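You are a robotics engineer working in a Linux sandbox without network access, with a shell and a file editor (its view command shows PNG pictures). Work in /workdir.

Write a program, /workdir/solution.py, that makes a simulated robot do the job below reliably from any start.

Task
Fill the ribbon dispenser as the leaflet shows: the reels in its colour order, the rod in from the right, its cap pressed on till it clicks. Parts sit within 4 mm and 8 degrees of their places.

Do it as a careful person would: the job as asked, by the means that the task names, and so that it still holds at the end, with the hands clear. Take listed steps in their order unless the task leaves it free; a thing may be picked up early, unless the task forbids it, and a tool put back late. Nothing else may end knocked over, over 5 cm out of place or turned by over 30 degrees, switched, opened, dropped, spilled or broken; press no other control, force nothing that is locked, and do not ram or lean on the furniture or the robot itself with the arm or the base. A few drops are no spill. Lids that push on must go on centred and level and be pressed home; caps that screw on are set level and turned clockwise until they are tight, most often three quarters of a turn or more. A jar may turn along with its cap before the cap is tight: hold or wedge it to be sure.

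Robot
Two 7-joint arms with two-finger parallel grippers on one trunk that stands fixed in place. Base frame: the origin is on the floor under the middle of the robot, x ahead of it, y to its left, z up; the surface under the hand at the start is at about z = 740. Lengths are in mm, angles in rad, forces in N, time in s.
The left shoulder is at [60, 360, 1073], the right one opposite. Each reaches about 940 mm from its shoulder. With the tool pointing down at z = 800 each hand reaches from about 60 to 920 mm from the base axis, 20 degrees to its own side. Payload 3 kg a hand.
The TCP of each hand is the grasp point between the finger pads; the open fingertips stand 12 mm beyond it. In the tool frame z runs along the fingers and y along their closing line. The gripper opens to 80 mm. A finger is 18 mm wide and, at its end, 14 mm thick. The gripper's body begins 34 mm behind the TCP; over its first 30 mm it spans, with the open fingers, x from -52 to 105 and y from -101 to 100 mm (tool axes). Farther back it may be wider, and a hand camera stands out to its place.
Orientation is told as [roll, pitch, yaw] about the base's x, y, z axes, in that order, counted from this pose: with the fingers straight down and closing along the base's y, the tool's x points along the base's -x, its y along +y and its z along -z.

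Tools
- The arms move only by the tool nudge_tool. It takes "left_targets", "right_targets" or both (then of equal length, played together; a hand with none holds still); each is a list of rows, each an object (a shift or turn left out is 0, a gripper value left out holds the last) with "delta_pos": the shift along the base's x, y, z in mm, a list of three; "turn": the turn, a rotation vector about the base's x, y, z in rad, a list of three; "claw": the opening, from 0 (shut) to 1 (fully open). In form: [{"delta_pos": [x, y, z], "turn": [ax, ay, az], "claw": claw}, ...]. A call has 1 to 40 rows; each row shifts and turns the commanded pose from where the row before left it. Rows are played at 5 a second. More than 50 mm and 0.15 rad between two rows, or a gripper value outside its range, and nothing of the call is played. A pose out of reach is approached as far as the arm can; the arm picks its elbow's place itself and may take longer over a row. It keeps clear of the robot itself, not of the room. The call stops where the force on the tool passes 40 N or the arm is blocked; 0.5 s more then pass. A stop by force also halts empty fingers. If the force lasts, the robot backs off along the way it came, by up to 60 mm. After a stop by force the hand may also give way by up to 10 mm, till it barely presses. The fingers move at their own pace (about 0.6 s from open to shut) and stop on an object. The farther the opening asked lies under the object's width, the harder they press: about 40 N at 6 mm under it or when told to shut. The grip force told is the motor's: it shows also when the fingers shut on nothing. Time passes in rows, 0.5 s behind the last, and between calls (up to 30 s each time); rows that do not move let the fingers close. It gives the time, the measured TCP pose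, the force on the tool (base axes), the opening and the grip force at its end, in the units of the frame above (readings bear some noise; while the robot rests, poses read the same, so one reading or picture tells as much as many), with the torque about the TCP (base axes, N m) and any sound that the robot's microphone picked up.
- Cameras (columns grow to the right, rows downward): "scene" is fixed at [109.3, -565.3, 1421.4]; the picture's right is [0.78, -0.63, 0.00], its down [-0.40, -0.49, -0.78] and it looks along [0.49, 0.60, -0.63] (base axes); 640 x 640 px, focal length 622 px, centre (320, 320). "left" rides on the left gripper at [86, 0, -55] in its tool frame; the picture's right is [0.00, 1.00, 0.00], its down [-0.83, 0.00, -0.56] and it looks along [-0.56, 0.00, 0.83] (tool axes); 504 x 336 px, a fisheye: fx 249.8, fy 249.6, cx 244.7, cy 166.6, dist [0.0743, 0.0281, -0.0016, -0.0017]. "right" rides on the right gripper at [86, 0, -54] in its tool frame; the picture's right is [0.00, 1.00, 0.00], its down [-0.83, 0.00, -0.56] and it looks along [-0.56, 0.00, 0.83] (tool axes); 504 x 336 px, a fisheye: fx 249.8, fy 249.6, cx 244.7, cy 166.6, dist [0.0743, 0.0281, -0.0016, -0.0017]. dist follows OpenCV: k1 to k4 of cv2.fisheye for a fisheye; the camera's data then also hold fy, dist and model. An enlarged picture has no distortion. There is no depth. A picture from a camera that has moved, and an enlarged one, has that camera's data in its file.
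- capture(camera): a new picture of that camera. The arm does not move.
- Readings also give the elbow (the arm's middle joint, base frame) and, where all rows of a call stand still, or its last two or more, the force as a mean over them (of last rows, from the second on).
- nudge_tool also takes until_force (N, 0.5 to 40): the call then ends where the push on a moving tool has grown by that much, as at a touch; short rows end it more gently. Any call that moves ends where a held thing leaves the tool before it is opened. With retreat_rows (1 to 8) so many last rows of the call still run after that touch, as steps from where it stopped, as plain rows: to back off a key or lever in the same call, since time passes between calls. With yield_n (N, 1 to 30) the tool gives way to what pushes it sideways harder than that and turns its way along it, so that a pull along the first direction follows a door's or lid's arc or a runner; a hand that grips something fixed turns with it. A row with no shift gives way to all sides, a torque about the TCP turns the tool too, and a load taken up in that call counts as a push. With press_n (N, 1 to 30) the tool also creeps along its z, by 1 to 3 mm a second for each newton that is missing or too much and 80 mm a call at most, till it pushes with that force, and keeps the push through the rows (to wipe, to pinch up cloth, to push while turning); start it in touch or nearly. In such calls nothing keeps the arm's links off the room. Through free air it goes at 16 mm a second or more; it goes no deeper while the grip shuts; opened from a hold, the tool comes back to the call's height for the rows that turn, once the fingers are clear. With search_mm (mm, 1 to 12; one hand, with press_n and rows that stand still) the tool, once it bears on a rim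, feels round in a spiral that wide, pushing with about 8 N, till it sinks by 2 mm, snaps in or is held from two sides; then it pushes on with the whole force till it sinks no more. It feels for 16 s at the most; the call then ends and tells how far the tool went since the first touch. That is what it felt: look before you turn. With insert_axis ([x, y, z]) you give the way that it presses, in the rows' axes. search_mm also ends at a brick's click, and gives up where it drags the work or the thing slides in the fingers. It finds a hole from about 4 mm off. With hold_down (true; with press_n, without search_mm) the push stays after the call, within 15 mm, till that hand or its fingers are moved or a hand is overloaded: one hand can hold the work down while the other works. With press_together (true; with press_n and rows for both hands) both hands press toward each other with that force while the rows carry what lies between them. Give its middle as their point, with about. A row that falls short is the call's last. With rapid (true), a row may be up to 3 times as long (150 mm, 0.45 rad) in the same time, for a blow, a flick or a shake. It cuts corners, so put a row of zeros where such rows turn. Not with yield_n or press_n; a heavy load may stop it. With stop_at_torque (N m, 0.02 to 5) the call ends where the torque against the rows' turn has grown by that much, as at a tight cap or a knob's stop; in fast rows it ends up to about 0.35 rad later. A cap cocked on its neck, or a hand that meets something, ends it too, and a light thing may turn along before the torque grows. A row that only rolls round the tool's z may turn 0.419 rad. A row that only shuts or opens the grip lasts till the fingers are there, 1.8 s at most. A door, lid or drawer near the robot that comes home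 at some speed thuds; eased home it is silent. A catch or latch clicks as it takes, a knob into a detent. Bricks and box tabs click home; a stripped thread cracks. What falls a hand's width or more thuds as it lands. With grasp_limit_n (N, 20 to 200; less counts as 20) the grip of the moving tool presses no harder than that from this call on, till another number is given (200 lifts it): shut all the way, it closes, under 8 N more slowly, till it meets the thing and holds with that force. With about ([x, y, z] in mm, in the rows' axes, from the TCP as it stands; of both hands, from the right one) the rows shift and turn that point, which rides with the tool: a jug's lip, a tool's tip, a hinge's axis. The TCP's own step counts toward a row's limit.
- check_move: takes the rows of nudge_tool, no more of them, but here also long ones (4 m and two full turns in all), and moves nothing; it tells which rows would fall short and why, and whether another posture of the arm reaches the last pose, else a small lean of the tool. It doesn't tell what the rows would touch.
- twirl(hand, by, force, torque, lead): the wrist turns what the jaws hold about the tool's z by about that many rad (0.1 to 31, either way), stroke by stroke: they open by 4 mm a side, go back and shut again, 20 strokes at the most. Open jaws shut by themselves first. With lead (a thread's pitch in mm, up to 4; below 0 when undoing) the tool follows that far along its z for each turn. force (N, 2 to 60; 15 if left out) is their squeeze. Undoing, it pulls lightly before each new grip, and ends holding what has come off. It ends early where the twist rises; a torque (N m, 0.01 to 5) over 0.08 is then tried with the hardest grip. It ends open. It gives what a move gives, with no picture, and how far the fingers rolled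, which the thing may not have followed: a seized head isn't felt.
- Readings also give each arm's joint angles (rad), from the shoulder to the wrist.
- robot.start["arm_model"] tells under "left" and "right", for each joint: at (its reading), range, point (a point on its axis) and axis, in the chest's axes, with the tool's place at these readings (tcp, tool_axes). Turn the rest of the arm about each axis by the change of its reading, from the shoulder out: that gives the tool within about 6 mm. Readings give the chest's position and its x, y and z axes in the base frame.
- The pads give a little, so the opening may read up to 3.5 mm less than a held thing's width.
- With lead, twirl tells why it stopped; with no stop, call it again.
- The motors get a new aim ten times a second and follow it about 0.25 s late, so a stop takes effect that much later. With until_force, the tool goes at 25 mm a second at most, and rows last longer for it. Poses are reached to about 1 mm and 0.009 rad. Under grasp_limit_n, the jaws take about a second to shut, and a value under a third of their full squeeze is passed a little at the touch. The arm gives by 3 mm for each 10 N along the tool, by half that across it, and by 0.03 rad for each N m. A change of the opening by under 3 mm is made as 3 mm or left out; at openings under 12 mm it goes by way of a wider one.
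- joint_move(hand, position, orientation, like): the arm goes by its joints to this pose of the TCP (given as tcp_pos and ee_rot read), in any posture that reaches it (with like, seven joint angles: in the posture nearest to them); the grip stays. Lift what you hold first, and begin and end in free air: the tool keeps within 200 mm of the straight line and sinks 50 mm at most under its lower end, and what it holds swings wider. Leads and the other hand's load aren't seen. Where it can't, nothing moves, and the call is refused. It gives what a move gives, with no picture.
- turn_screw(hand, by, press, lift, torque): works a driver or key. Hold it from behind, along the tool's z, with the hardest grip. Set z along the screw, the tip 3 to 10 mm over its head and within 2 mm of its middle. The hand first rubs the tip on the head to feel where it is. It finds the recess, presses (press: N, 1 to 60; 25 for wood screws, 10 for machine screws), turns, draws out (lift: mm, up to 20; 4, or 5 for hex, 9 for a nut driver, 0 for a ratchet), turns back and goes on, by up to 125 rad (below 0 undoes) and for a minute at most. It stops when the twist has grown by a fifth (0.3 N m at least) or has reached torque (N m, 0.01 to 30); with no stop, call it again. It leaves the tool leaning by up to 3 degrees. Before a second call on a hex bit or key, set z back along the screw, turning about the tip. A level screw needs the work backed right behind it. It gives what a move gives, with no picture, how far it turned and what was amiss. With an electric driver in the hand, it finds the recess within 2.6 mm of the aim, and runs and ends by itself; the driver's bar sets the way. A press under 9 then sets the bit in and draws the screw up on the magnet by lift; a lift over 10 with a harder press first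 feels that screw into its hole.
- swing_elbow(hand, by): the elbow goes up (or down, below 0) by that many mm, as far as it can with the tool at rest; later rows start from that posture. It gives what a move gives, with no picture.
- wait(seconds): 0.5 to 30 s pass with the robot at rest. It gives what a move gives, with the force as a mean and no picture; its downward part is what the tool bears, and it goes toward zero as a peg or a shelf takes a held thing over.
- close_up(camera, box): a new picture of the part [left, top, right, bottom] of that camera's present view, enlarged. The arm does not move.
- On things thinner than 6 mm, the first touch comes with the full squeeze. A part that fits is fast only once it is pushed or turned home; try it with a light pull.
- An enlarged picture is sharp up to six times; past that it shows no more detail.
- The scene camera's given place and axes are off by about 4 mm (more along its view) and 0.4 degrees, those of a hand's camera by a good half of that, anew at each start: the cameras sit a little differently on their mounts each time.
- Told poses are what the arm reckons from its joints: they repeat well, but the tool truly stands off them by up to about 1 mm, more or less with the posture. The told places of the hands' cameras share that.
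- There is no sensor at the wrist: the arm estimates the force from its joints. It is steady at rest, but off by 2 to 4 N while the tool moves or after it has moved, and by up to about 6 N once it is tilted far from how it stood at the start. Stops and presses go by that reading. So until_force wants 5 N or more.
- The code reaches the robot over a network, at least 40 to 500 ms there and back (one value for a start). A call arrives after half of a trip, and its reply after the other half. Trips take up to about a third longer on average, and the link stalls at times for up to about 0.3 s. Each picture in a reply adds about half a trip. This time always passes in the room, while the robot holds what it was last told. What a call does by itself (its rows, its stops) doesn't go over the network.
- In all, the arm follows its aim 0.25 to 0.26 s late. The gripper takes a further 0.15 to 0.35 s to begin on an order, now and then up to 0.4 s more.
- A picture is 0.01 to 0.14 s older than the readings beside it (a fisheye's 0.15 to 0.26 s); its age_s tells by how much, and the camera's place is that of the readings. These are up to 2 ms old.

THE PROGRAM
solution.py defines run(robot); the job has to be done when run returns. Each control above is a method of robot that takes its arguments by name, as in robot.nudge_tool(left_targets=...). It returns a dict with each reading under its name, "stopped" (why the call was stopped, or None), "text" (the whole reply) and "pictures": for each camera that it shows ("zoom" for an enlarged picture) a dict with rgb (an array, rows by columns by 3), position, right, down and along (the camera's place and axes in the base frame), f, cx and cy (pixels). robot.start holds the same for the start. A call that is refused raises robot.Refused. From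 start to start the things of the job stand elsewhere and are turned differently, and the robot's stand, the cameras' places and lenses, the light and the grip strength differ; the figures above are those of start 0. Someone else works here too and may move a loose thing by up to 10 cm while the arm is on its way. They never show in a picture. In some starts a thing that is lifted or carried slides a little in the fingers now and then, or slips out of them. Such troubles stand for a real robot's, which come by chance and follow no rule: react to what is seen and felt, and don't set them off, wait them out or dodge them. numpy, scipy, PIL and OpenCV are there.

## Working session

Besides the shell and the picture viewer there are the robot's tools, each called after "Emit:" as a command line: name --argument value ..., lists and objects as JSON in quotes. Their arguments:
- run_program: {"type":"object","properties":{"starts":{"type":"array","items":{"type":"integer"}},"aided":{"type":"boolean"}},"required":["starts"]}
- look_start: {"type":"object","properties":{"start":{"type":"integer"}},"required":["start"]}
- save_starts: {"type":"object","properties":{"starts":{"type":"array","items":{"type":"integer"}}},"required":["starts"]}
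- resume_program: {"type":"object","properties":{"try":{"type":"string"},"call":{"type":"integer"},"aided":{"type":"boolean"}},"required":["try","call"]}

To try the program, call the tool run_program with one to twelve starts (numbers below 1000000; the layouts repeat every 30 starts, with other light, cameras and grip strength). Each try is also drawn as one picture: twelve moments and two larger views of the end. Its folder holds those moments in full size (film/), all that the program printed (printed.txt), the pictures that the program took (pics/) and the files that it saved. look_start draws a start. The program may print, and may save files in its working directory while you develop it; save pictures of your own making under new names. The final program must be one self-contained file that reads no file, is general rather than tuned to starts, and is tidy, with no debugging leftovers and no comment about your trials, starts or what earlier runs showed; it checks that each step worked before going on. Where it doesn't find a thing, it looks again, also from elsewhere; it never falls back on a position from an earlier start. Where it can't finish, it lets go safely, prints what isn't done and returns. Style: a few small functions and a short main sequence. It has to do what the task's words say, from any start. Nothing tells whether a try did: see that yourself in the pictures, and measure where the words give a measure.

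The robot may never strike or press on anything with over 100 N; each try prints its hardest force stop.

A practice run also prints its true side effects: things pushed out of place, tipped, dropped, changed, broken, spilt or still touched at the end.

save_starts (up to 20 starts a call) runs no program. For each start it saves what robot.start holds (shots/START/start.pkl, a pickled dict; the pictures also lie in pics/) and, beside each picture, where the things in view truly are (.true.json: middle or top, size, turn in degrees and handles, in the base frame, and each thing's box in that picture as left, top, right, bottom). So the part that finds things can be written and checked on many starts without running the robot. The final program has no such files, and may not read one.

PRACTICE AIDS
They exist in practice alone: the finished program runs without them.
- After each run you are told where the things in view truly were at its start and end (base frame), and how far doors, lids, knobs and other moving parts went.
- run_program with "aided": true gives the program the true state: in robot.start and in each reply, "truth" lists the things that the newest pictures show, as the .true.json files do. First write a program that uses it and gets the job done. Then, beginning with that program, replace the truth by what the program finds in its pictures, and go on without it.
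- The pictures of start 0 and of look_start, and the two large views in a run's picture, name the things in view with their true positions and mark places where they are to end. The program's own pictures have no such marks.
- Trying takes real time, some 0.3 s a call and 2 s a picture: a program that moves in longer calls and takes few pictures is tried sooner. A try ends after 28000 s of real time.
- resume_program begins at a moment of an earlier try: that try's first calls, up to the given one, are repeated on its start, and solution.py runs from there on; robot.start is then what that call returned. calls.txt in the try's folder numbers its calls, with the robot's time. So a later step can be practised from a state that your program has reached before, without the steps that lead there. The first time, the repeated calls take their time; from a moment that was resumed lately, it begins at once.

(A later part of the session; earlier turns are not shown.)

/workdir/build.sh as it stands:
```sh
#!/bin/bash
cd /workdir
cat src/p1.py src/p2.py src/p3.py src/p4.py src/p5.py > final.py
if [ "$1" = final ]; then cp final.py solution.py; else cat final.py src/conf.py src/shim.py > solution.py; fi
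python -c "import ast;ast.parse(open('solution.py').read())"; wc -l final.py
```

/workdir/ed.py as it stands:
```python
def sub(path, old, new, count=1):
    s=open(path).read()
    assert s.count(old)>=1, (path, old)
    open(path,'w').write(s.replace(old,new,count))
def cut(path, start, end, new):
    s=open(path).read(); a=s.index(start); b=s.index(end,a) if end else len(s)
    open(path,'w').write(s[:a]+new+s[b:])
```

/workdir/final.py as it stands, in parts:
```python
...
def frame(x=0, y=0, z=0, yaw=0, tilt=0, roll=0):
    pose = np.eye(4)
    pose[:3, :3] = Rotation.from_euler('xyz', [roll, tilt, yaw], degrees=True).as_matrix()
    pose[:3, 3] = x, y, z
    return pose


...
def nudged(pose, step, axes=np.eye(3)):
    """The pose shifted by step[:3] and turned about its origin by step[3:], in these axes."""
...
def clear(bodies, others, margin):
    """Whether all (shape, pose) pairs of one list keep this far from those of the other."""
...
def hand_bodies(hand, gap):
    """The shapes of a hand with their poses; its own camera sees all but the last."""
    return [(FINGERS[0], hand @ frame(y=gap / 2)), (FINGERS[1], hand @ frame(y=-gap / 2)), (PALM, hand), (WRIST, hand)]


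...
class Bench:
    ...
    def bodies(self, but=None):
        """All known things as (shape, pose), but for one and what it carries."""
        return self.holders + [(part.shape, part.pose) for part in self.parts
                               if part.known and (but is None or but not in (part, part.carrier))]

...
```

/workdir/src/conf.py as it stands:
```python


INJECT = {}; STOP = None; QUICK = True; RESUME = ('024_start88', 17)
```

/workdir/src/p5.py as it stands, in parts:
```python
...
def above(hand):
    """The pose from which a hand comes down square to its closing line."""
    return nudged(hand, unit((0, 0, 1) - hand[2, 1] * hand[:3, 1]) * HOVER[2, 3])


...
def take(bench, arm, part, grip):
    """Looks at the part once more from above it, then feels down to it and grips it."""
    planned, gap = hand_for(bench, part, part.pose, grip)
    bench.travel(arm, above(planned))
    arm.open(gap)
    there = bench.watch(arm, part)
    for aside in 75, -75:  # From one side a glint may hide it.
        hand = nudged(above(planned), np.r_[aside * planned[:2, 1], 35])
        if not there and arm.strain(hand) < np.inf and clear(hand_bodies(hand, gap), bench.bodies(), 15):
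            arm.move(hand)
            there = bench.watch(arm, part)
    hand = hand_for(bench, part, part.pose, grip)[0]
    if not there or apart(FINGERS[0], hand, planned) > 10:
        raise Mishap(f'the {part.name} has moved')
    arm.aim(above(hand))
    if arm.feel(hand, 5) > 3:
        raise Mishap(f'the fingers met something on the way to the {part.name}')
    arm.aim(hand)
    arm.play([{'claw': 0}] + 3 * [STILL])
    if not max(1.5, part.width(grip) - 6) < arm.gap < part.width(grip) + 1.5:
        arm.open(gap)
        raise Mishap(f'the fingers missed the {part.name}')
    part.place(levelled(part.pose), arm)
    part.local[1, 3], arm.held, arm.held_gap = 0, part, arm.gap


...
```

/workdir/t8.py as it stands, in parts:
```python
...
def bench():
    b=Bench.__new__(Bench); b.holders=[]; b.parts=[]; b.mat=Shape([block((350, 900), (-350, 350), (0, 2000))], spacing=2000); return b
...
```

View /workdir/v/m.png

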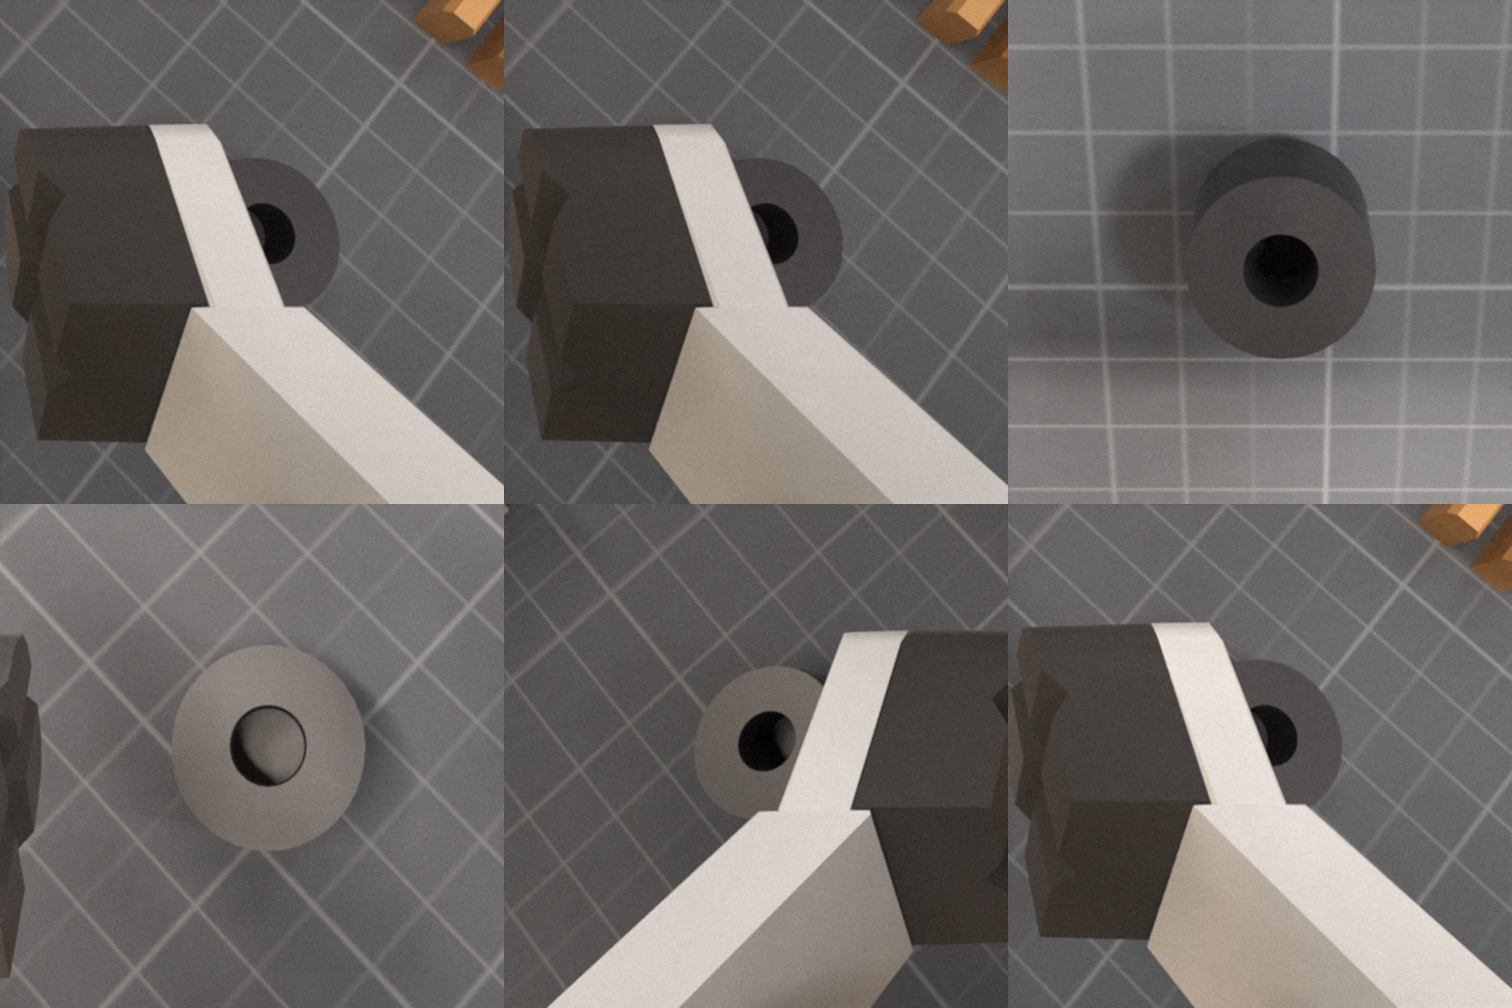

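```bash
cd /workdir && cat > e4.py <<'E'
from ed import *
sub('src/p5.py', """    for aside in 75, -75:  # From one side a glint may hide it.
        hand = nudged(above(planned), np.r_[aside * planned[:2, 1], 35])
""", """    for tilt in -28, 28:  # From one side a glint may hide it.
        hand = planned @ frame(tilt=tilt) @ inv(planned) @ above(planned)
""")
sub('src/p5.py', "clear(hand_bodies(hand, gap), bench.bodies(), 15)", "clear(hand_bodies(hand, gap), bench.bodies(), 10)")
E
python e4.py && ./build.sh
```

```text
1225 final.py
```

Emit:
resume_program --try "024_start88" --call 598 --aided true

```text
start 88: the program ran to its end; ended at 1119 s after 84 calls; force stops 0; side effects: none; picture: runs/028_start88/film.png
truly, at the start (base frame, mm): divider middle [385.0, 155.0, 771.0], turned -90.0 degrees; divider middle [385.0, 113.0, 771.0], turned -90.0 degrees; divider middle [385.0, 71.0, 771.0], turned -90.0 degrees; divider middle [385.0, 29.0, 771.0], turned -90.0 degrees; ribbon reel middle [546.0, -394.0, 758.0], turned 139.0 degrees; ribbon reel middle [556.0, 23.0, 758.0], turned 140.0 degrees; ribbon reel middle [492.0, 200.0, 758.0], turned 136.0 degrees; ribbon reel middle [585.0, -295.0, 758.0], turned -90.0 degrees; ribbon reel middle [616.0, 168.0, 758.0], turned 28.0 degrees; wooden rod middle [385.0, -323.0, 764.0], turned -86.0 degrees; end cap middle [385.0, -35.0, 757.0], turned -76.0 degrees; ribbon dispenser leaflet middle [772.0, -118.0, 873.0], turned -81.0 degrees; ribbon dispenser middle [510.0, -125.0, 775.0], turned -90.0 degrees; ribbon dispenser board middle [470.0, -125.0, 752.0], turned -90.0 degrees
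truly, at the end (base frame, mm): divider middle [512.0, -166.0, 777.0], turned -90.0 degrees; divider middle [512.0, -139.0, 777.0], turned -90.0 degrees; divider middle [511.0, -112.0, 777.0], turned -90.0 degrees; divider middle [511.0, -84.0, 777.0], turned -90.0 degrees; ribbon reel middle [512.0, -71.0, 782.0], turned 0.0 degrees; ribbon reel middle [510.0, -98.0, 782.0], turned 1.0 degrees; ribbon reel middle [513.0, -125.0, 782.0], turned -180.0 degrees; ribbon reel middle [510.0, -153.0, 782.0], turned -179.0 degrees; ribbon reel middle [511.0, -180.0, 782.0], turned 180.0 degrees; wooden rod middle [512.0, -128.0, 781.0], turned 67.0 degrees; end cap middle [511.0, -40.0, 781.0], turned 0.0 degrees; ribbon dispenser middle [512.0, -125.0, 775.0], turned -90.0 degrees; ribbon dispenser board middle [470.0, -125.0, 752.0], turned -90.0 degrees; ribbon dispenser leaflet middle [772.0, -118.0, 873.0], turned -81.0 degrees
Mishap: the cap has turned in the fingers
```

```bash
cd /workdir && grep -v "squeeze" runs/028_start88/log.txt | sed -n 15,90p | cut -c1-200
```

```text
[22 t1009 cpu2] watch left ok pic 22 cap black q 0.86 at [459.8  19.6 758.3  79.   -0.1 -90.4] moved 1.4 err [-1.2  0.6  1.3] (y-28.0 t180)
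[23 t1009 cpu3] PLAN cap left hand [464.1  23.8 768.3  44.8  55.   -0. ] to [551.3  95.  765.   30.  -35.    0. ] regrasp w 22
[26 t1017 cpu4] watch left FAIL pic 26 cap black q 0.21 0.19 at [458.7  19.8 762.5 -53.6   9.8 -94.6] moved 6.1 err [-2.3  0.8  5.5] (y-28.0 t180)
[28 t1019 cpu4] watch left ok pic 28 cap black q 0.83 at [459.7  19.6 758.7 -47.2   0.  -89.6] moved 0.4 err [-1.3  0.6  1.7] (y-28.0 t180)
[32 t1028 cpu4]   aim [-0.2  0.2  0.3] [-0.1  0.1 -0.1]
[33 t1031 cpu4]   feel left 0.0 [0.3 0.3 0.1] F [ 0.1 -0.4  1.2]
[37 t1036 cpu4]   aim [ 0.1 -0.  -0.7] [ 0.2 -0.2  0. ]
[38 t1038 cpu4] took cap gap 20.6 [463.3  23.9 768.6  45.1  54.8   0.3]
[40 t1043 cpu4] hold pic 40 cap black q 0.94 at [560.1 100.3 779.6 -59.7  -0.   -6.7] moved 1.4 err [-0.9  0.3  0.6] (y-59.0 t90)
[40 t1043 cpu4]   grip [  0.6 -11.    4.2  89.8 -42.1  -0.1] gap 20.8
[40 t1043 cpu4] MISHAP in fit the cap has turned in the fingers
[40 t1043 cpu4] PRINT Mishap: the cap has turned in the fingers
[41 t1046 cpu5] nudge_tool ['left_targets'] stopped in row 9 (left hand): the force on the tool changed by as much as was asked; the commanded pose now li ('left', [551.4, 94.1, 764.3], [0.1, -1.5, 2.
[41 t1046 cpu5]   feel left 24.3 [ 0.  -0.4 24.3] F [ 0.1 -1.5  2. ]
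[41 t1046 cpu5] release [551.4  94.1 764.3  29.9 -35.3   0. ] F [ 0.1 -1.5  2. ]
[43 t1050 cpu5] locate cap
[44 t1050 cpu5] watch left ok pic 44 cap black q 0.93 at [560.7  99.5 760.2 -59.9   7.7   0.1] moved 2.1 err [-1.3  0.5  1.2] (y-61.0 t90)
[46 t1056 cpu5] untwist left [2.073, 0.14, -1.496, 2.292, -0.691, 0.674, 1.634] [0.093, -0.176, 0.084, 2.41, 0.023, 0.906, 0.162] None
[47 t1056 cpu5] PLAN cap left hand [567.2 103.3 764.2  30.1  45.    0.1] to [509.5 -31.8 785.6  90.5  45.    0. ] final w 22
[50 t1062 cpu5] watch left ok pic 50 cap black q 0.87 at [560.6  99.2 760.8 -60.4  -5.7   0.1] moved 0.8 err [-1.4  0.2  1.8] (y-61.0 t90)
[51 t1064 cpu5]   aim [-0.1 -0.3 -0.2] [0.1 0.  0.1]
[52 t1067 cpu5]   feel left 0.0 [-0.3 -0.4 -0.2] F [-0.1 -0.4  0.8]
[56 t1072 cpu5]   aim [-0.1 -0.8  0.1] [0.1 0.1 0.1]
[57 t1074 cpu5] took cap gap 21.0 [567.1 103.  764.4  29.8  45.1   0.3]
[59 t1078 cpu5] watch left ok pic 59 dispenser white q 0.90 at [ 510.7 -124.5  749.1    0.4    0.    -0. ] moved 1.2 err [-0.3 -0.5  1.1] (y-90.0 t0)
[60 t1078 cpu5] hold pic 60 cap black q 0.80 at [429.5  -0.3 783.    0.9  -0.    1.7] moved 0.8 err [-0.5 -0.3  2. ] (y1.0 t89)
[60 t1078 cpu5]   grip [ 0.1  7.4  2.8 89.9 46.6  0.2] gap 21.0
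[64 t1088 cpu5] watch right ok pic 64 rod wood q 0.88 at [ 511.5 -208.1  782.3    0.4   -0.1    2.8] moved 7.3 err [-0.  -0.2  5.2] (y-73.0 t90)
[65 t1090 cpu5]   aim [ 0.2 -0.3  0.1] [-0.4 -0.   0. ]
[66 t1093 cpu5]   feel left 0.0 [ 0.1 -0.2 -0.3] F [-0.5 -1.7  1.6]
[67 t1094 cpu5]   aim [ 0.1 -0.2 -0.2] [ 0.2 -0.   0. ]
[68 t1096 cpu5] took rod gap 20.6 [ 511.6 -216.3  784.1  -89.8   45.     0.2]
[69 t1096 cpu6] watch left ok pic 69 dispenser white q 0.92 at [ 510.3 -124.5  749.3    0.4    0.     0. ] moved 0.4 err [-0.7 -0.5  1.3] (y-90.0 t0)
[70 t1096 cpu6] hold pic 70 cap black q 0.80 at [510.  -20.4 782.5   0.2   0.2  -0.1] moved 0.4 err [-1.  -0.4  1.5] (y1.0 t91)
[70 t1096 cpu6]   grip [ 0.4  7.2  2.9 90.1 46.5  0.2] gap 21.0
[74 t1102 cpu6]   aim [-0.3 -0.4 -0.2] [ 0.   0.1 -0.2]
[75 t1106 cpu6] nudge_tool ['left_targets'] stopped in row 21 (left hand): the force on the tool changed by as much as was asked; the commanded pose now l ('left', [510.1, -33.2, 785.5], [0.2, -0.4, 1
[75 t1106 cpu6]   feel left 8.1 [ 0.1  8.  -0.7] F [ 0.2 -0.4  1.8]
[78 t1111 cpu6] nudge_tool ['left_targets', 'right_targets'] heard: snap ('left', [510.6, -34.0, 785.9], [0.2, 6.8, 1.8], 21.0) ('right', [512.2, -218.4, 784.9], [0.2, -10.4, 1.4], 20.6)
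[80 t1113 cpu6] release [510.4 -33.9 785.9  90.6  46.3   0.6] F [0.5 1.3 1.5]
[82 t1116 cpu6] release [ 512.3 -218.2  784.7  -89.6   44.9    0.2] F [ 0.6 -4.4  1.6]
[84 t1119 cpu6] SEATED cap [-0.  84.1 34.   0.  -0.   0. ] apart 0.0
[84 t1119 cpu6] END real 127
```

```bash
cd /workdir && printf "\n\nINJECT = {'divider': .1, 'reel': .05, 'reelflat': .04}; STOP = None; QUICK = False\n" > src/conf.py && ./build.sh
```

```text
1225 final.py
```

Emit:
run_program --starts '[101,103,105,107,109,111,113,115,117,119,122,124]' --aided true

```text
start 101: the program ran to its end; ended at 1101 s after 597 calls; force stops 0; side effects: none; picture: runs/029_start101/film.png
truly, at the start (base frame, mm): divider middle [435.0, 355.0, 771.0], turned -90.0 degrees; divider middle [435.0, 313.0, 771.0], turned -90.0 degrees; divider middle [435.0, 271.0, 771.0], turned -90.0 degrees; divider middle [435.0, 229.0, 771.0], turned -90.0 degrees; ribbon reel middle [612.0, -177.0, 758.0], turned -13.0 degrees; ribbon reel middle [588.0, 233.0, 758.0], turned 75.0 degrees; ribbon reel middle [554.0, 368.0, 758.0], turned -74.0 degrees; ribbon reel middle [627.0, -88.0, 758.0], turned 61.0 degrees; ribbon reel middle [642.0, 367.0, 758.0], turned 89.0 degrees; wooden rod middle [435.0, -123.0, 764.0], turned -86.0 degrees; end cap middle [437.0, 23.0, 757.0], turned -91.0 degrees; ribbon dispenser leaflet middle [839.0, 64.0, 873.0], turned -88.0 degrees; ribbon dispenser middle [560.0, 75.0, 775.0], turned -90.0 degrees; ribbon dispenser board middle [520.0, 75.0, 752.0], turned -90.0 degrees
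truly, at the end (base frame, mm): divider middle [568.0, 34.0, 777.0], turned -88.0 degrees; divider middle [567.0, 62.0, 777.0], turned -88.0 degrees; divider middle [566.0, 90.0, 777.0], turned -88.0 degrees; divider middle [565.0, 117.0, 777.0], turned -88.0 degrees; ribbon reel middle [564.0, 131.0, 782.0], turned -178.0 degrees; ribbon reel middle [564.0, 103.0, 782.0], turned -178.0 degrees; ribbon reel middle [564.0, 76.0, 782.0], turned -178.0 degrees; ribbon reel middle [566.0, 48.0, 782.0], turned 2.0 degrees; ribbon reel middle [567.0, 20.0, 782.0], turned 2.0 degrees; wooden rod middle [566.0, 73.0, 781.0], turned 14.0 degrees; end cap middle [563.0, 160.0, 781.0], turned 2.0 degrees
Mishap: the divider slipped from the fingers
The dispenser is filled: red, yellow, green, blue, pink

start 103: the program ran to its end; ended at 1003 s after 609 calls; force stops 0; side effects: none; picture: runs/029_start103/film.png
truly, at the start (base frame, mm): divider middle [535.0, 305.0, 771.0], turned -90.0 degrees; divider middle [535.0, 263.0, 771.0], turned -90.0 degrees; divider middle [535.0, 221.0, 771.0], turned -90.0 degrees; divider middle [535.0, 179.0, 771.0], turned -90.0 degrees; ribbon reel middle [735.0, -245.0, 758.0], turned -90.0 degrees; ribbon reel middle [756.0, 191.0, 758.0], turned 171.0 degrees; ribbon reel middle [635.0, 285.0, 758.0], turned -90.0 degrees; ribbon reel middle [740.0, -165.0, 758.0], turned 81.0 degrees; ribbon reel middle [739.0, 354.0, 758.0], turned -56.0 degrees; wooden rod middle [535.0, -173.0, 764.0], turned -86.0 degrees; end cap middle [479.0, 60.0, 757.0], turned 27.0 degrees; ribbon dispenser middle [660.0, 25.0, 775.0], turned -90.0 degrees; ribbon dispenser board middle [620.0, 25.0, 752.0], turned -90.0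 degrees; ribbon dispenser leaflet middle [903.0, 37.0, 873.0], turned -90.0 degrees
truly, at the end (base frame, mm): divider middle [665.0, -16.0, 777.0], turned -88.0 degrees; divider middle [664.0, 11.0, 777.0], turned -88.0 degrees; divider middle [664.0, 39.0, 777.0], turned -88.0 degrees; divider middle [662.0, 66.0, 777.0], turned -88.0 degrees; ribbon reel middle [661.0, 79.0, 782.0], turned -178.0 degrees; ribbon reel middle [662.0, 53.0, 782.0], turned -178.0 degrees; ribbon reel middle [663.0, 25.0, 782.0], turned 2.0 degrees; ribbon reel middle [665.0, -2.0, 782.0], turned 2.0 degrees; ribbon reel middle [664.0, -29.0, 782.0], turned 1.0 degrees; wooden rod middle [664.0, 22.0, 781.0], turned 12.0 degrees; end cap middle [660.0, 110.0, 781.0], turned -178.0 degrees
Mishap: the fingers met something on the way to the red reel
The dispenser is filled: red, yellow, green, blue, pink

start 105: the program ran to its end; ended at 874 s after 579 calls; force stops 0; side effects: none; picture: runs/029_start105/film.png
truly, at the start (base frame, mm): divider middle [435.0, 205.0, 771.0], turned -90.0 degrees; divider middle [435.0, 163.0, 771.0], turned -90.0 degrees; divider middle [435.0, 121.0, 771.0], turned -90.0 degrees; divider middle [435.0, 79.0, 771.0], turned -90.0 degrees; ribbon reel middle [742.0, -304.0, 750.0], turned 119.0 degrees; ribbon reel middle [625.0, 95.0, 758.0], turned -90.0 degrees; ribbon reel middle [544.0, 193.0, 758.0], turned 73.0 degrees; ribbon reel middle [597.0, -232.0, 758.0], turned 115.0 degrees; ribbon reel middle [632.0, 248.0, 758.0], turned -96.0 degrees; wooden rod middle [435.0, -273.0, 764.0], turned -87.0 degrees; end cap middle [423.0, -23.0, 757.0], turned -166.0 degrees; ribbon dispenser middle [560.0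, -75.0, 775.0], turned -90.0 degrees; ribbon dispenser board middle [520.0, -75.0, 752.0], turned -90.0 degrees; ribbon dispenser leaflet middle [835.0, -13.0, 873.0], turned -88.0 degrees
truly, at the end (base frame, mm): divider middle [565.0, -114.0, 777.0], turned -89.0 degrees; divider middle [563.0, -87.0, 777.0], turned -89.0 degrees; divider middle [564.0, -59.0, 777.0], turned -89.0 degrees; divider middle [563.0, -31.0, 777.0], turned -89.0 degrees; ribbon reel middle [563.0, -18.0, 782.0], turned 1.0 degrees; ribbon reel middle [562.0, -45.0, 782.0], turned 1.0 degrees; ribbon reel middle [562.0, -73.0, 782.0], turned 1.0 degrees; ribbon reel middle [562.0, -100.0, 782.0], turned 0.0 degrees; ribbon reel middle [563.0, -128.0, 782.0], turned 1.0 degrees; wooden rod middle [563.0, -76.0, 781.0], turned 56.0 degrees; end cap middle [562.0, 12.0, 781.0], turned 1.0 degrees
The dispenser is filled: red, yellow, green, blue, pink

start 107: the program ran to its end; ended at 930 s after 549 calls; force stops 0; side effects: none; picture: runs/029_start107/film.png
truly, at the start (base frame, mm): divider middle [485.0, 255.0, 771.0], turned -90.0 degrees; divider middle [485.0, 213.0, 771.0], turned -90.0 degrees; divider middle [485.0, 171.0, 771.0], turned -90.0 degrees; divider middle [485.0, 129.0, 771.0], turned -90.0 degrees; ribbon reel middle [645.0, -291.0, 758.0], turned -141.0 degrees; ribbon reel middle [642.0, 141.0, 758.0], turned 123.0 degrees; ribbon reel middle [585.0, 235.0, 758.0], turned -90.0 degrees; ribbon reel middle [654.0, -153.0, 758.0], turned -75.0 degrees; ribbon reel middle [719.0, 272.0, 758.0], turned -93.0 degrees; wooden rod middle [485.0, -223.0, 764.0], turned -86.0 degrees; end cap middle [475.0, 68.0, 757.0], turned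 71.0 degrees; ribbon dispenser middle [610.0, -25.0, 775.0], turned -90.0 degrees; ribbon dispenser leaflet middle [863.0, -55.0, 873.0], turned -86.0 degrees; ribbon dispenser board middle [570.0, -25.0, 752.0], turned -90.0 degrees
truly, at the end (base frame, mm): divider middle [609.0, -68.0, 777.0], turned -90.0 degrees; divider middle [610.0, -40.0, 777.0], turned -90.0 degrees; divider middle [609.0, -12.0, 777.0], turned -90.0 degrees; divider middle [609.0, 15.0, 777.0], turned -90.0 degrees; ribbon reel middle [610.0, 29.0, 782.0], turned 180.0 degrees; ribbon reel middle [611.0, 1.0, 782.0], turned 0.0 degrees; ribbon reel middle [610.0, -26.0, 782.0], turned 1.0 degrees; ribbon reel middle [608.0, -53.0, 782.0], turned -180.0 degrees; ribbon reel middle [611.0, -81.0, 782.0], turned 0.0 degrees; wooden rod middle [610.0, -29.0, 781.0], turned 180.0 degrees; end cap middle [610.0, 58.0, 781.0], turned -180.0 degrees
The dispenser is filled: red, yellow, green, blue, pink

start 109: the program ran to its end; ended at 1178 s after 674 calls; force stops 0; side effects: none; picture: runs/029_start109/film.png
truly, at the start (base frame, mm): divider middle [535.0, 305.0, 771.0], turned -90.0 degrees; divider middle [535.0, 263.0, 771.0], turned -90.0 degrees; divider middle [535.0, 221.0, 771.0], turned -90.0 degrees; divider middle [535.0, 179.0, 771.0], turned -90.0 degrees; ribbon reel middle [735.0, -245.0, 758.0], turned -90.0 degrees; ribbon reel middle [711.0, 232.0, 758.0], turned -108.0 degrees; ribbon reel middle [595.0, 379.0, 757.0], turned -103.0 degrees; ribbon reel middle [697.0, -123.0, 758.0], turned 47.0 degrees; ribbon reel middle [706.0, 367.0, 758.0], turned -85.0 degrees; wooden rod middle [535.0, -173.0, 764.0], turned -87.0 degrees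; end cap middle [548.0, 94.0, 757.0], turned -131.0 degrees; ribbon dispenser board middle [620.0, 25.0, 752.0], turned -90.0 degrees; ribbon dispenser middle [660.0, 25.0, 775.0], turned -90.0 degrees
truly, at the end (base frame, mm): divider middle [621.0, -100.0, 780.0], turned -92.0 degrees; divider middle [661.0, 11.0, 777.0], turned -90.0 degrees; divider middle [660.0, 38.0, 777.0], turned -90.0 degrees; divider middle [661.0, 66.0, 777.0], turned -90.0 degrees; ribbon reel middle [735.0, -245.0, 758.0], turned -90.0 degrees; ribbon reel middle [711.0, 232.0, 758.0], turned -108.0 degrees; ribbon reel middle [595.0, 379.0, 757.0], turned -103.0 degrees; ribbon reel middle [697.0, -123.0, 758.0], turned 47.0 degrees; ribbon reel middle [706.0, 367.0, 758.0], turned -85.0 degrees; wooden rod middle [535.0, -173.0, 764.0], turned -85.0 degrees; end cap middle [548.0, 94.0, 757.0], turned -131.0 degrees
Mishap: the divider slipped from the fingers
Mishap: the divider does not come to its place
Mishap: the divider does not come to its place
Mishap: the divider does not come to its place
Mishap: the divider does not come to its place
Mishap: the divider does not come to its place
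Not done: divider, red reel, yellow reel, green reel, blue reel, pink reel, rod, cap

start 111: the program ran to its end; ended at 1308 s after 656 calls; force stops 0; side effects: none; picture: runs/029_start111/film.png
truly, at the start (base frame, mm): divider middle [485.0, 205.0, 771.0], turned -90.0 degrees; divider middle [485.0, 163.0, 771.0], turned -90.0 degrees; divider middle [485.0, 121.0, 771.0], turned -90.0 degrees; divider middle [485.0, 79.0, 771.0], turned -90.0 degrees; ribbon reel middle [740.0, -342.0, 755.0], turned 160.0 degrees; ribbon reel middle [688.0, 69.0, 758.0], turned 78.0 degrees; ribbon reel middle [596.0, 284.0, 756.0], turned -92.0 degrees; ribbon reel middle [639.0, -262.0, 758.0], turned -117.0 degrees; ribbon reel middle [675.0, 195.0, 758.0], turned -90.0 degrees; wooden rod middle [485.0, -273.0, 764.0], turned -86.0 degrees; end cap middle [448.0, -36.0, 757.0], turned -90.0 degrees; ribbon dispenser middle [610.0, -75.0, 775.0], turned -90.0 degrees; ribbon dispenser board middle [570.0, -75.0, 752.0], turned -90.0 degrees; ribbon dispenser leaflet middle [866.0, -61.0, 873.0], turned -94.0 degrees
truly, at the end (base frame, mm): divider middle [582.0, 120.0, 750.0], turned -113.0 degrees; divider middle [610.0, -88.0, 777.0], turned -90.0 degrees; divider middle [609.0, -61.0, 777.0], turned -89.0 degrees; divider middle [610.0, -33.0, 777.0], turned -90.0 degrees; ribbon reel middle [741.0, -342.0, 755.0], turned 160.0 degrees; ribbon reel middle [688.0, 69.0, 758.0], turned 78.0 degrees; ribbon reel middle [596.0, 284.0, 756.0], turned -92.0 degrees; ribbon reel middle [639.0, -262.0, 758.0], turned -117.0 degrees; ribbon reel middle [675.0, 195.0, 758.0], turned -90.0 degrees; wooden rod middle [485.0, -273.0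, 764.0], turned -85.0 degrees; end cap middle [448.0, -36.0, 757.0], turned -90.0 degrees
Mishap: the divider slipped from the fingers
Mishap: the divider does not come to its place
Mishap: the divider does not come to its place
Mishap: the divider does not come to its place
Mishap: the divider does not come to its place
Mishap: the divider does not come to its place
Not done: divider, red reel, yellow reel, green reel, blue reel, pink reel, rod, cap

start 113: the program ran to its end; ended at 1080 s after 628 calls; force stops 0; side effects: none; picture: runs/029_start113/film.png
truly, at the start (base frame, mm): divider middle [435.0, 255.0, 771.0], turned -90.0 degrees; divider middle [435.0, 213.0, 771.0], turned -90.0 degrees; divider middle [435.0, 171.0, 771.0], turned -90.0 degrees; divider middle [435.0, 129.0, 771.0], turned -90.0 degrees; ribbon reel middle [635.0, -295.0, 758.0], turned -90.0 degrees; ribbon reel middle [650.0, 119.0, 758.0], turned -30.0 degrees; ribbon reel middle [535.0, 279.0, 758.0], turned 170.0 degrees; ribbon reel middle [608.0, -168.0, 758.0], turned 145.0 degrees; ribbon reel middle [658.0, 304.0, 758.0], turned 36.0 degrees; wooden rod middle [435.0, -223.0, 764.0], turned -86.0 degrees; end cap middle [408.0, -30.0, 757.0], turned 150.0 degrees; ribbon dispenser middle [560.0, -25.0, 775.0], turned -90.0 degrees; ribbon dispenser board middle [520.0, -25.0, 752.0], turned -90.0 degrees; ribbon dispenser leaflet middle [830.0, -57.0, 873.0], turned -94.0 degrees
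truly, at the end (base frame, mm): divider middle [562.0, -65.0, 777.0], turned -89.0 degrees; divider middle [562.0, -38.0, 777.0], turned -90.0 degrees; divider middle [562.0, -10.0, 777.0], turned -90.0 degrees; divider middle [561.0, 17.0, 777.0], turned -89.0 degrees; ribbon reel middle [562.0, 32.0, 782.0], turned 180.0 degrees; ribbon reel middle [561.0, 4.0, 782.0], turned 0.0 degrees; ribbon reel middle [561.0, -24.0, 782.0], turned 1.0 degrees; ribbon reel middle [560.0, -51.0, 782.0], turned 1.0 degrees; ribbon reel middle [561.0, -79.0, 782.0], turned -180.0 degrees; wooden rod middle [561.0, -27.0, 781.0], turned 71.0 degrees; end cap middle [561.0, 61.0, 781.0], turned -180.0 degrees
Mishap: the green reel has moved
Mishap: the green reel slipped from the fingers
The dispenser is filled: red, yellow, green, blue, pink

start 115: the program ran to its end; ended at 1004 s after 612 calls; force stops 0; side effects: none; picture: runs/029_start115/film.png
truly, at the start (base frame, mm): divider middle [585.0, 305.0, 771.0], turned -90.0 degrees; divider middle [585.0, 263.0, 771.0], turned -90.0 degrees; divider middle [585.0, 221.0, 771.0], turned -90.0 degrees; divider middle [585.0, 179.0, 771.0], turned -90.0 degrees; ribbon reel middle [815.0, -240.0, 758.0], turned 3.0 degrees; ribbon reel middle [775.0, 195.0, 758.0], turned -90.0 degrees; ribbon reel middle [700.0, 329.0, 758.0], turned -91.0 degrees; ribbon reel middle [810.0, -62.0, 758.0], turned -83.0 degrees; ribbon reel middle [822.0, 380.0, 756.0], turned -168.0 degrees; wooden rod middle [585.0, -173.0, 764.0], turned -85.0 degrees; end cap middle [543.0, 67.0, 757.0], turned 33.0 degrees; ribbon dispenser board middle [670.0, 25.0, 752.0], turned -90.0 degrees; ribbon dispenser middle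 [710.0, 25.0, 775.0], turned -90.0 degrees
truly, at the end (base frame, mm): divider middle [714.0, -15.0, 777.0], turned -88.0 degrees; divider middle [714.0, 12.0, 777.0], turned -88.0 degrees; divider middle [713.0, 40.0, 777.0], turned -88.0 degrees; divider middle [713.0, 68.0, 777.0], turned -88.0 degrees; ribbon reel middle [712.0, 82.0, 782.0], turned 2.0 degrees; ribbon reel middle [711.0, 54.0, 782.0], turned 1.0 degrees; ribbon reel middle [712.0, 26.0, 782.0], turned 1.0 degrees; ribbon reel middle [713.0, -2.0, 782.0], turned 180.0 degrees; ribbon reel middle [716.0, -27.0, 782.0], turned -178.0 degrees; wooden rod middle [713.0, 23.0, 781.0], turned 163.0 degrees; end cap middle [711.0, 111.0, 781.0], turned -178.0 degrees
Mishap: the divider slipped from the fingers
The dispenser is filled: red, yellow, green, blue, pink

start 117: the program ran to its end; ended at 1473 s after 714 calls; force stops 0; side effects: none; picture: runs/029_start117/film.png
truly, at the start (base frame, mm): divider middle [435.0, 355.0, 771.0], turned -90.0 degrees; divider middle [435.0, 313.0, 771.0], turned -90.0 degrees; divider middle [435.0, 271.0, 771.0], turned -90.0 degrees; divider middle [435.0, 229.0, 771.0], turned -90.0 degrees; ribbon reel middle [685.0, -188.0, 755.0], turned 179.0 degrees; ribbon reel middle [630.0, 207.0, 758.0], turned 47.0 degrees; ribbon reel middle [535.0, 335.0, 758.0], turned -90.0 degrees; ribbon reel middle [613.0, -90.0, 758.0], turned -11.0 degrees; ribbon reel middle [622.0, 364.0, 758.0], turned -150.0 degrees; wooden rod middle [435.0, -123.0, 764.0], turned -86.0 degrees; end cap middle [490.0, -32.0, 757.0], turned 53.0 degrees; ribbon dispenser middle [560.0, 75.0, 775.0], turned -90.0 degrees; ribbon dispenser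 board middle [520.0, 75.0, 752.0], turned -90.0 degrees; ribbon dispenser leaflet middle [818.0, 201.0, 873.0], turned -97.0 degrees
truly, at the end (base frame, mm): divider middle [566.0, 35.0, 777.0], turned -88.0 degrees; divider middle [565.0, 62.0, 777.0], turned -88.0 degrees; divider middle [564.0, 90.0, 777.0], turned -88.0 degrees; divider middle [563.0, 118.0, 777.0], turned -88.0 degrees; ribbon reel middle [564.0, 131.0, 782.0], turned -178.0 degrees; ribbon reel middle [563.0, 104.0, 782.0], turned 2.0 degrees; ribbon reel middle [566.0, 76.0, 782.0], turned -178.0 degrees; ribbon reel middle [567.0, 50.0, 782.0], turned -178.0 degrees; ribbon reel middle [567.0, 22.0, 782.0], turned 2.0 degrees; wooden rod middle [565.0, 73.0, 781.0], turned 66.0 degrees; end cap middle [561.0, 161.0, 781.0], turned -178.0 degrees; ribbon dispenser leaflet middle [818.0, 201.0, 873.0], turned -97.0 degrees
Mishap: the divider slipped from the fingers
Mishap: the divider slipped from the fingers
Mishap: the green reel has moved
Mishap: the blue reel slipped from the fingers
The dispenser is filled: red, yellow, green, blue, pink

start 119: the program ran to its end; ended at 1236 s after 715 calls; force stops 1, the hardest at 40 N; side effects: none; picture: runs/029_start119/film.png
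truly, at the start (base frame, mm): divider middle [585.0, 305.0, 771.0], turned -90.0 degrees; divider middle [585.0, 263.0, 771.0], turned -90.0 degrees; divider middle [585.0, 221.0, 771.0], turned -90.0 degrees; divider middle [585.0, 179.0, 771.0], turned -90.0 degrees; ribbon reel middle [815.0, -235.0, 758.0], turned 73.0 degrees; ribbon reel middle [754.0, 204.0, 758.0], turned 50.0 degrees; ribbon reel middle [685.0, 285.0, 758.0], turned -90.0 degrees; ribbon reel middle [805.0, -86.0, 758.0], turned 162.0 degrees; ribbon reel middle [735.0, 386.0, 756.0], turned 125.0 degrees; wooden rod middle [585.0, -173.0, 764.0], turned -86.0 degrees; end cap middle [546.0, 8.0, 757.0], turned -107.0 degrees; ribbon dispenser board middle [670.0, 25.0, 752.0], turned -90.0 degrees; ribbon dispenser middle [710.0, 25.0, 775.0], turned -90.0 degrees
truly, at the end (base frame, mm): divider middle [715.0, -16.0, 777.0], turned -88.0 degrees; divider middle [714.0, 12.0, 777.0], turned -87.0 degrees; divider middle [713.0, 39.0, 777.0], turned -87.0 degrees; divider middle [712.0, 67.0, 777.0], turned -87.0 degrees; ribbon reel middle [712.0, 81.0, 782.0], turned 3.0 degrees; ribbon reel middle [714.0, 52.0, 782.0], turned -177.0 degrees; ribbon reel middle [712.0, 24.0, 782.0], turned 3.0 degrees; ribbon reel middle [714.0, -1.0, 782.0], turned 2.0 degrees; ribbon reel middle [715.0, -29.0, 782.0], turned -178.0 degrees; wooden rod middle [714.0, 22.0, 781.0], turned 3.0 degrees; end cap middle [710.0, 110.0, 781.0], turned 3.0 degrees
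Mishap: the divider slipped from the fingers
Mishap: the red reel slipped from the fingers
Mishap: the green reel slipped from the fingers
Mishap: stopped in row 30 (left hand): the force on the tool passed its limit at 40 N (the readings are from after the stop); the commanded pose is now the measured one
While putting down: the cap has turned in the fingers
Mishap: the cap has moved
The dispenser is filled: red, yellow, green, blue, pink

start 122: the program ran to its end; ended at 1045 s after 677 calls; force stops 0; side effects: ribbons red on the floor; picture: runs/029_start122/film.png
truly, at the start (base frame, mm): divider middle [535.0, 305.0, 771.0], turned -90.0 degrees; divider middle [535.0, 263.0, 771.0], turned -90.0 degrees; divider middle [535.0, 221.0, 771.0], turned -90.0 degrees; divider middle [535.0, 179.0, 771.0], turned -90.0 degrees; ribbon reel middle [735.0, -245.0, 758.0], turned -90.0 degrees; ribbon reel middle [727.0, 281.0, 758.0], turned 73.0 degrees; ribbon reel middle [654.0, 373.0, 758.0], turned 113.0 degrees; ribbon reel middle [699.0, -160.0, 758.0], turned 178.0 degrees; ribbon reel middle [747.0, 369.0, 758.0], turned 18.0 degrees; wooden rod middle [535.0, -173.0, 764.0], turned -86.0 degrees; end cap middle [598.0, 140.0, 757.0], turned -74.0 degrees; ribbon dispenser board middle [620.0, 25.0, 752.0], turned -90.0 degrees; ribbon dispenser middle [660.0, 25.0, 775.0], turned -90.0 degrees
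truly, at the end (base frame, mm): divider middle [660.0, -15.0, 777.0], turned -90.0 degrees; divider middle [660.0, 12.0, 777.0], turned -90.0 degrees; divider middle [660.0, 40.0, 777.0], turned -90.0 degrees; divider middle [660.0, 67.0, 777.0], turned -90.0 degrees; ribbon reel middle [727.0, 281.0, 758.0], turned 73.0 degrees; ribbon reel middle [654.0, 373.0, 758.0], turned 113.0 degrees; ribbon reel middle [699.0, -160.0, 758.0], turned 178.0 degrees; ribbon reel middle [747.0, 369.0, 758.0], turned 18.0 degrees; wooden rod middle [535.0, -173.0, 764.0], turned -85.0 degrees; end cap middle [598.0, 140.0, 757.0], turned -74.0 degrees
Mishap: the red reel slipped from the fingers
Mishap: the red reel cannot be found
Mishap: the red reel cannot be found
Mishap: the red reel cannot be found
Mishap: the red reel cannot be found
Mishap: the red reel cannot be found
Not done: red reel, yellow reel, green reel, blue reel, pink reel, rod, cap

start 124: the program ran to its end; ended at 1406 s after 788 calls; force stops 0; side effects: none; picture: runs/029_start124/film.png
truly, at the start (base frame, mm): divider middle [435.0, 305.0, 771.0], turned -90.0 degrees; divider middle [435.0, 263.0, 771.0], turned -90.0 degrees; divider middle [435.0, 221.0, 771.0], turned -90.0 degrees; divider middle [435.0, 179.0, 771.0], turned -90.0 degrees; ribbon reel middle [635.0, -245.0, 758.0], turned -90.0 degrees; ribbon reel middle [625.0, 195.0, 758.0], turned -90.0 degrees; ribbon reel middle [535.0, 285.0, 758.0], turned -90.0 degrees; ribbon reel middle [605.0, -102.0, 758.0], turned 38.0 degrees; ribbon reel middle [625.0, 295.0, 758.0], turned -90.0 degrees; wooden rod middle [435.0, -173.0, 764.0], turned -86.0 degrees; end cap middle [389.0, -23.0, 757.0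], turned -177.0 degrees; ribbon dispenser middle [560.0, 25.0, 775.0], turned -90.0 degrees; ribbon dispenser board middle [520.0, 25.0, 752.0], turned -90.0 degrees
truly, at the end (base frame, mm): divider middle [565.0, -16.0, 777.0], turned -89.0 degrees; divider middle [564.0, 12.0, 777.0], turned -89.0 degrees; divider middle [564.0, 39.0, 777.0], turned -90.0 degrees; divider middle [563.0, 67.0, 777.0], turned 91.0 degrees; ribbon reel middle [562.0, 80.0, 782.0], turned -180.0 degrees; ribbon reel middle [561.0, 54.0, 782.0], turned -178.0 degrees; ribbon reel middle [565.0, 24.0, 782.0], turned 1.0 degrees; ribbon reel middle [564.0, -1.0, 782.0], turned -180.0 degrees; ribbon reel middle [564.0, -28.0, 782.0], turned 1.0 degrees; wooden rod middle [563.0, 23.0, 781.0], turned -179.0 degrees; end cap middle [562.0, 110.0, 781.0], turned -179.0 degrees
Mishap: the divider slipped from the fingers
Mishap: the divider slipped from the fingers
Mishap: the divider slipped from the fingers
Mishap: the yellow reel slipped from the fingers
Mishap: the green reel slipped from the fingers
The dispenser is filled: red, yellow, green, blue, pink
```

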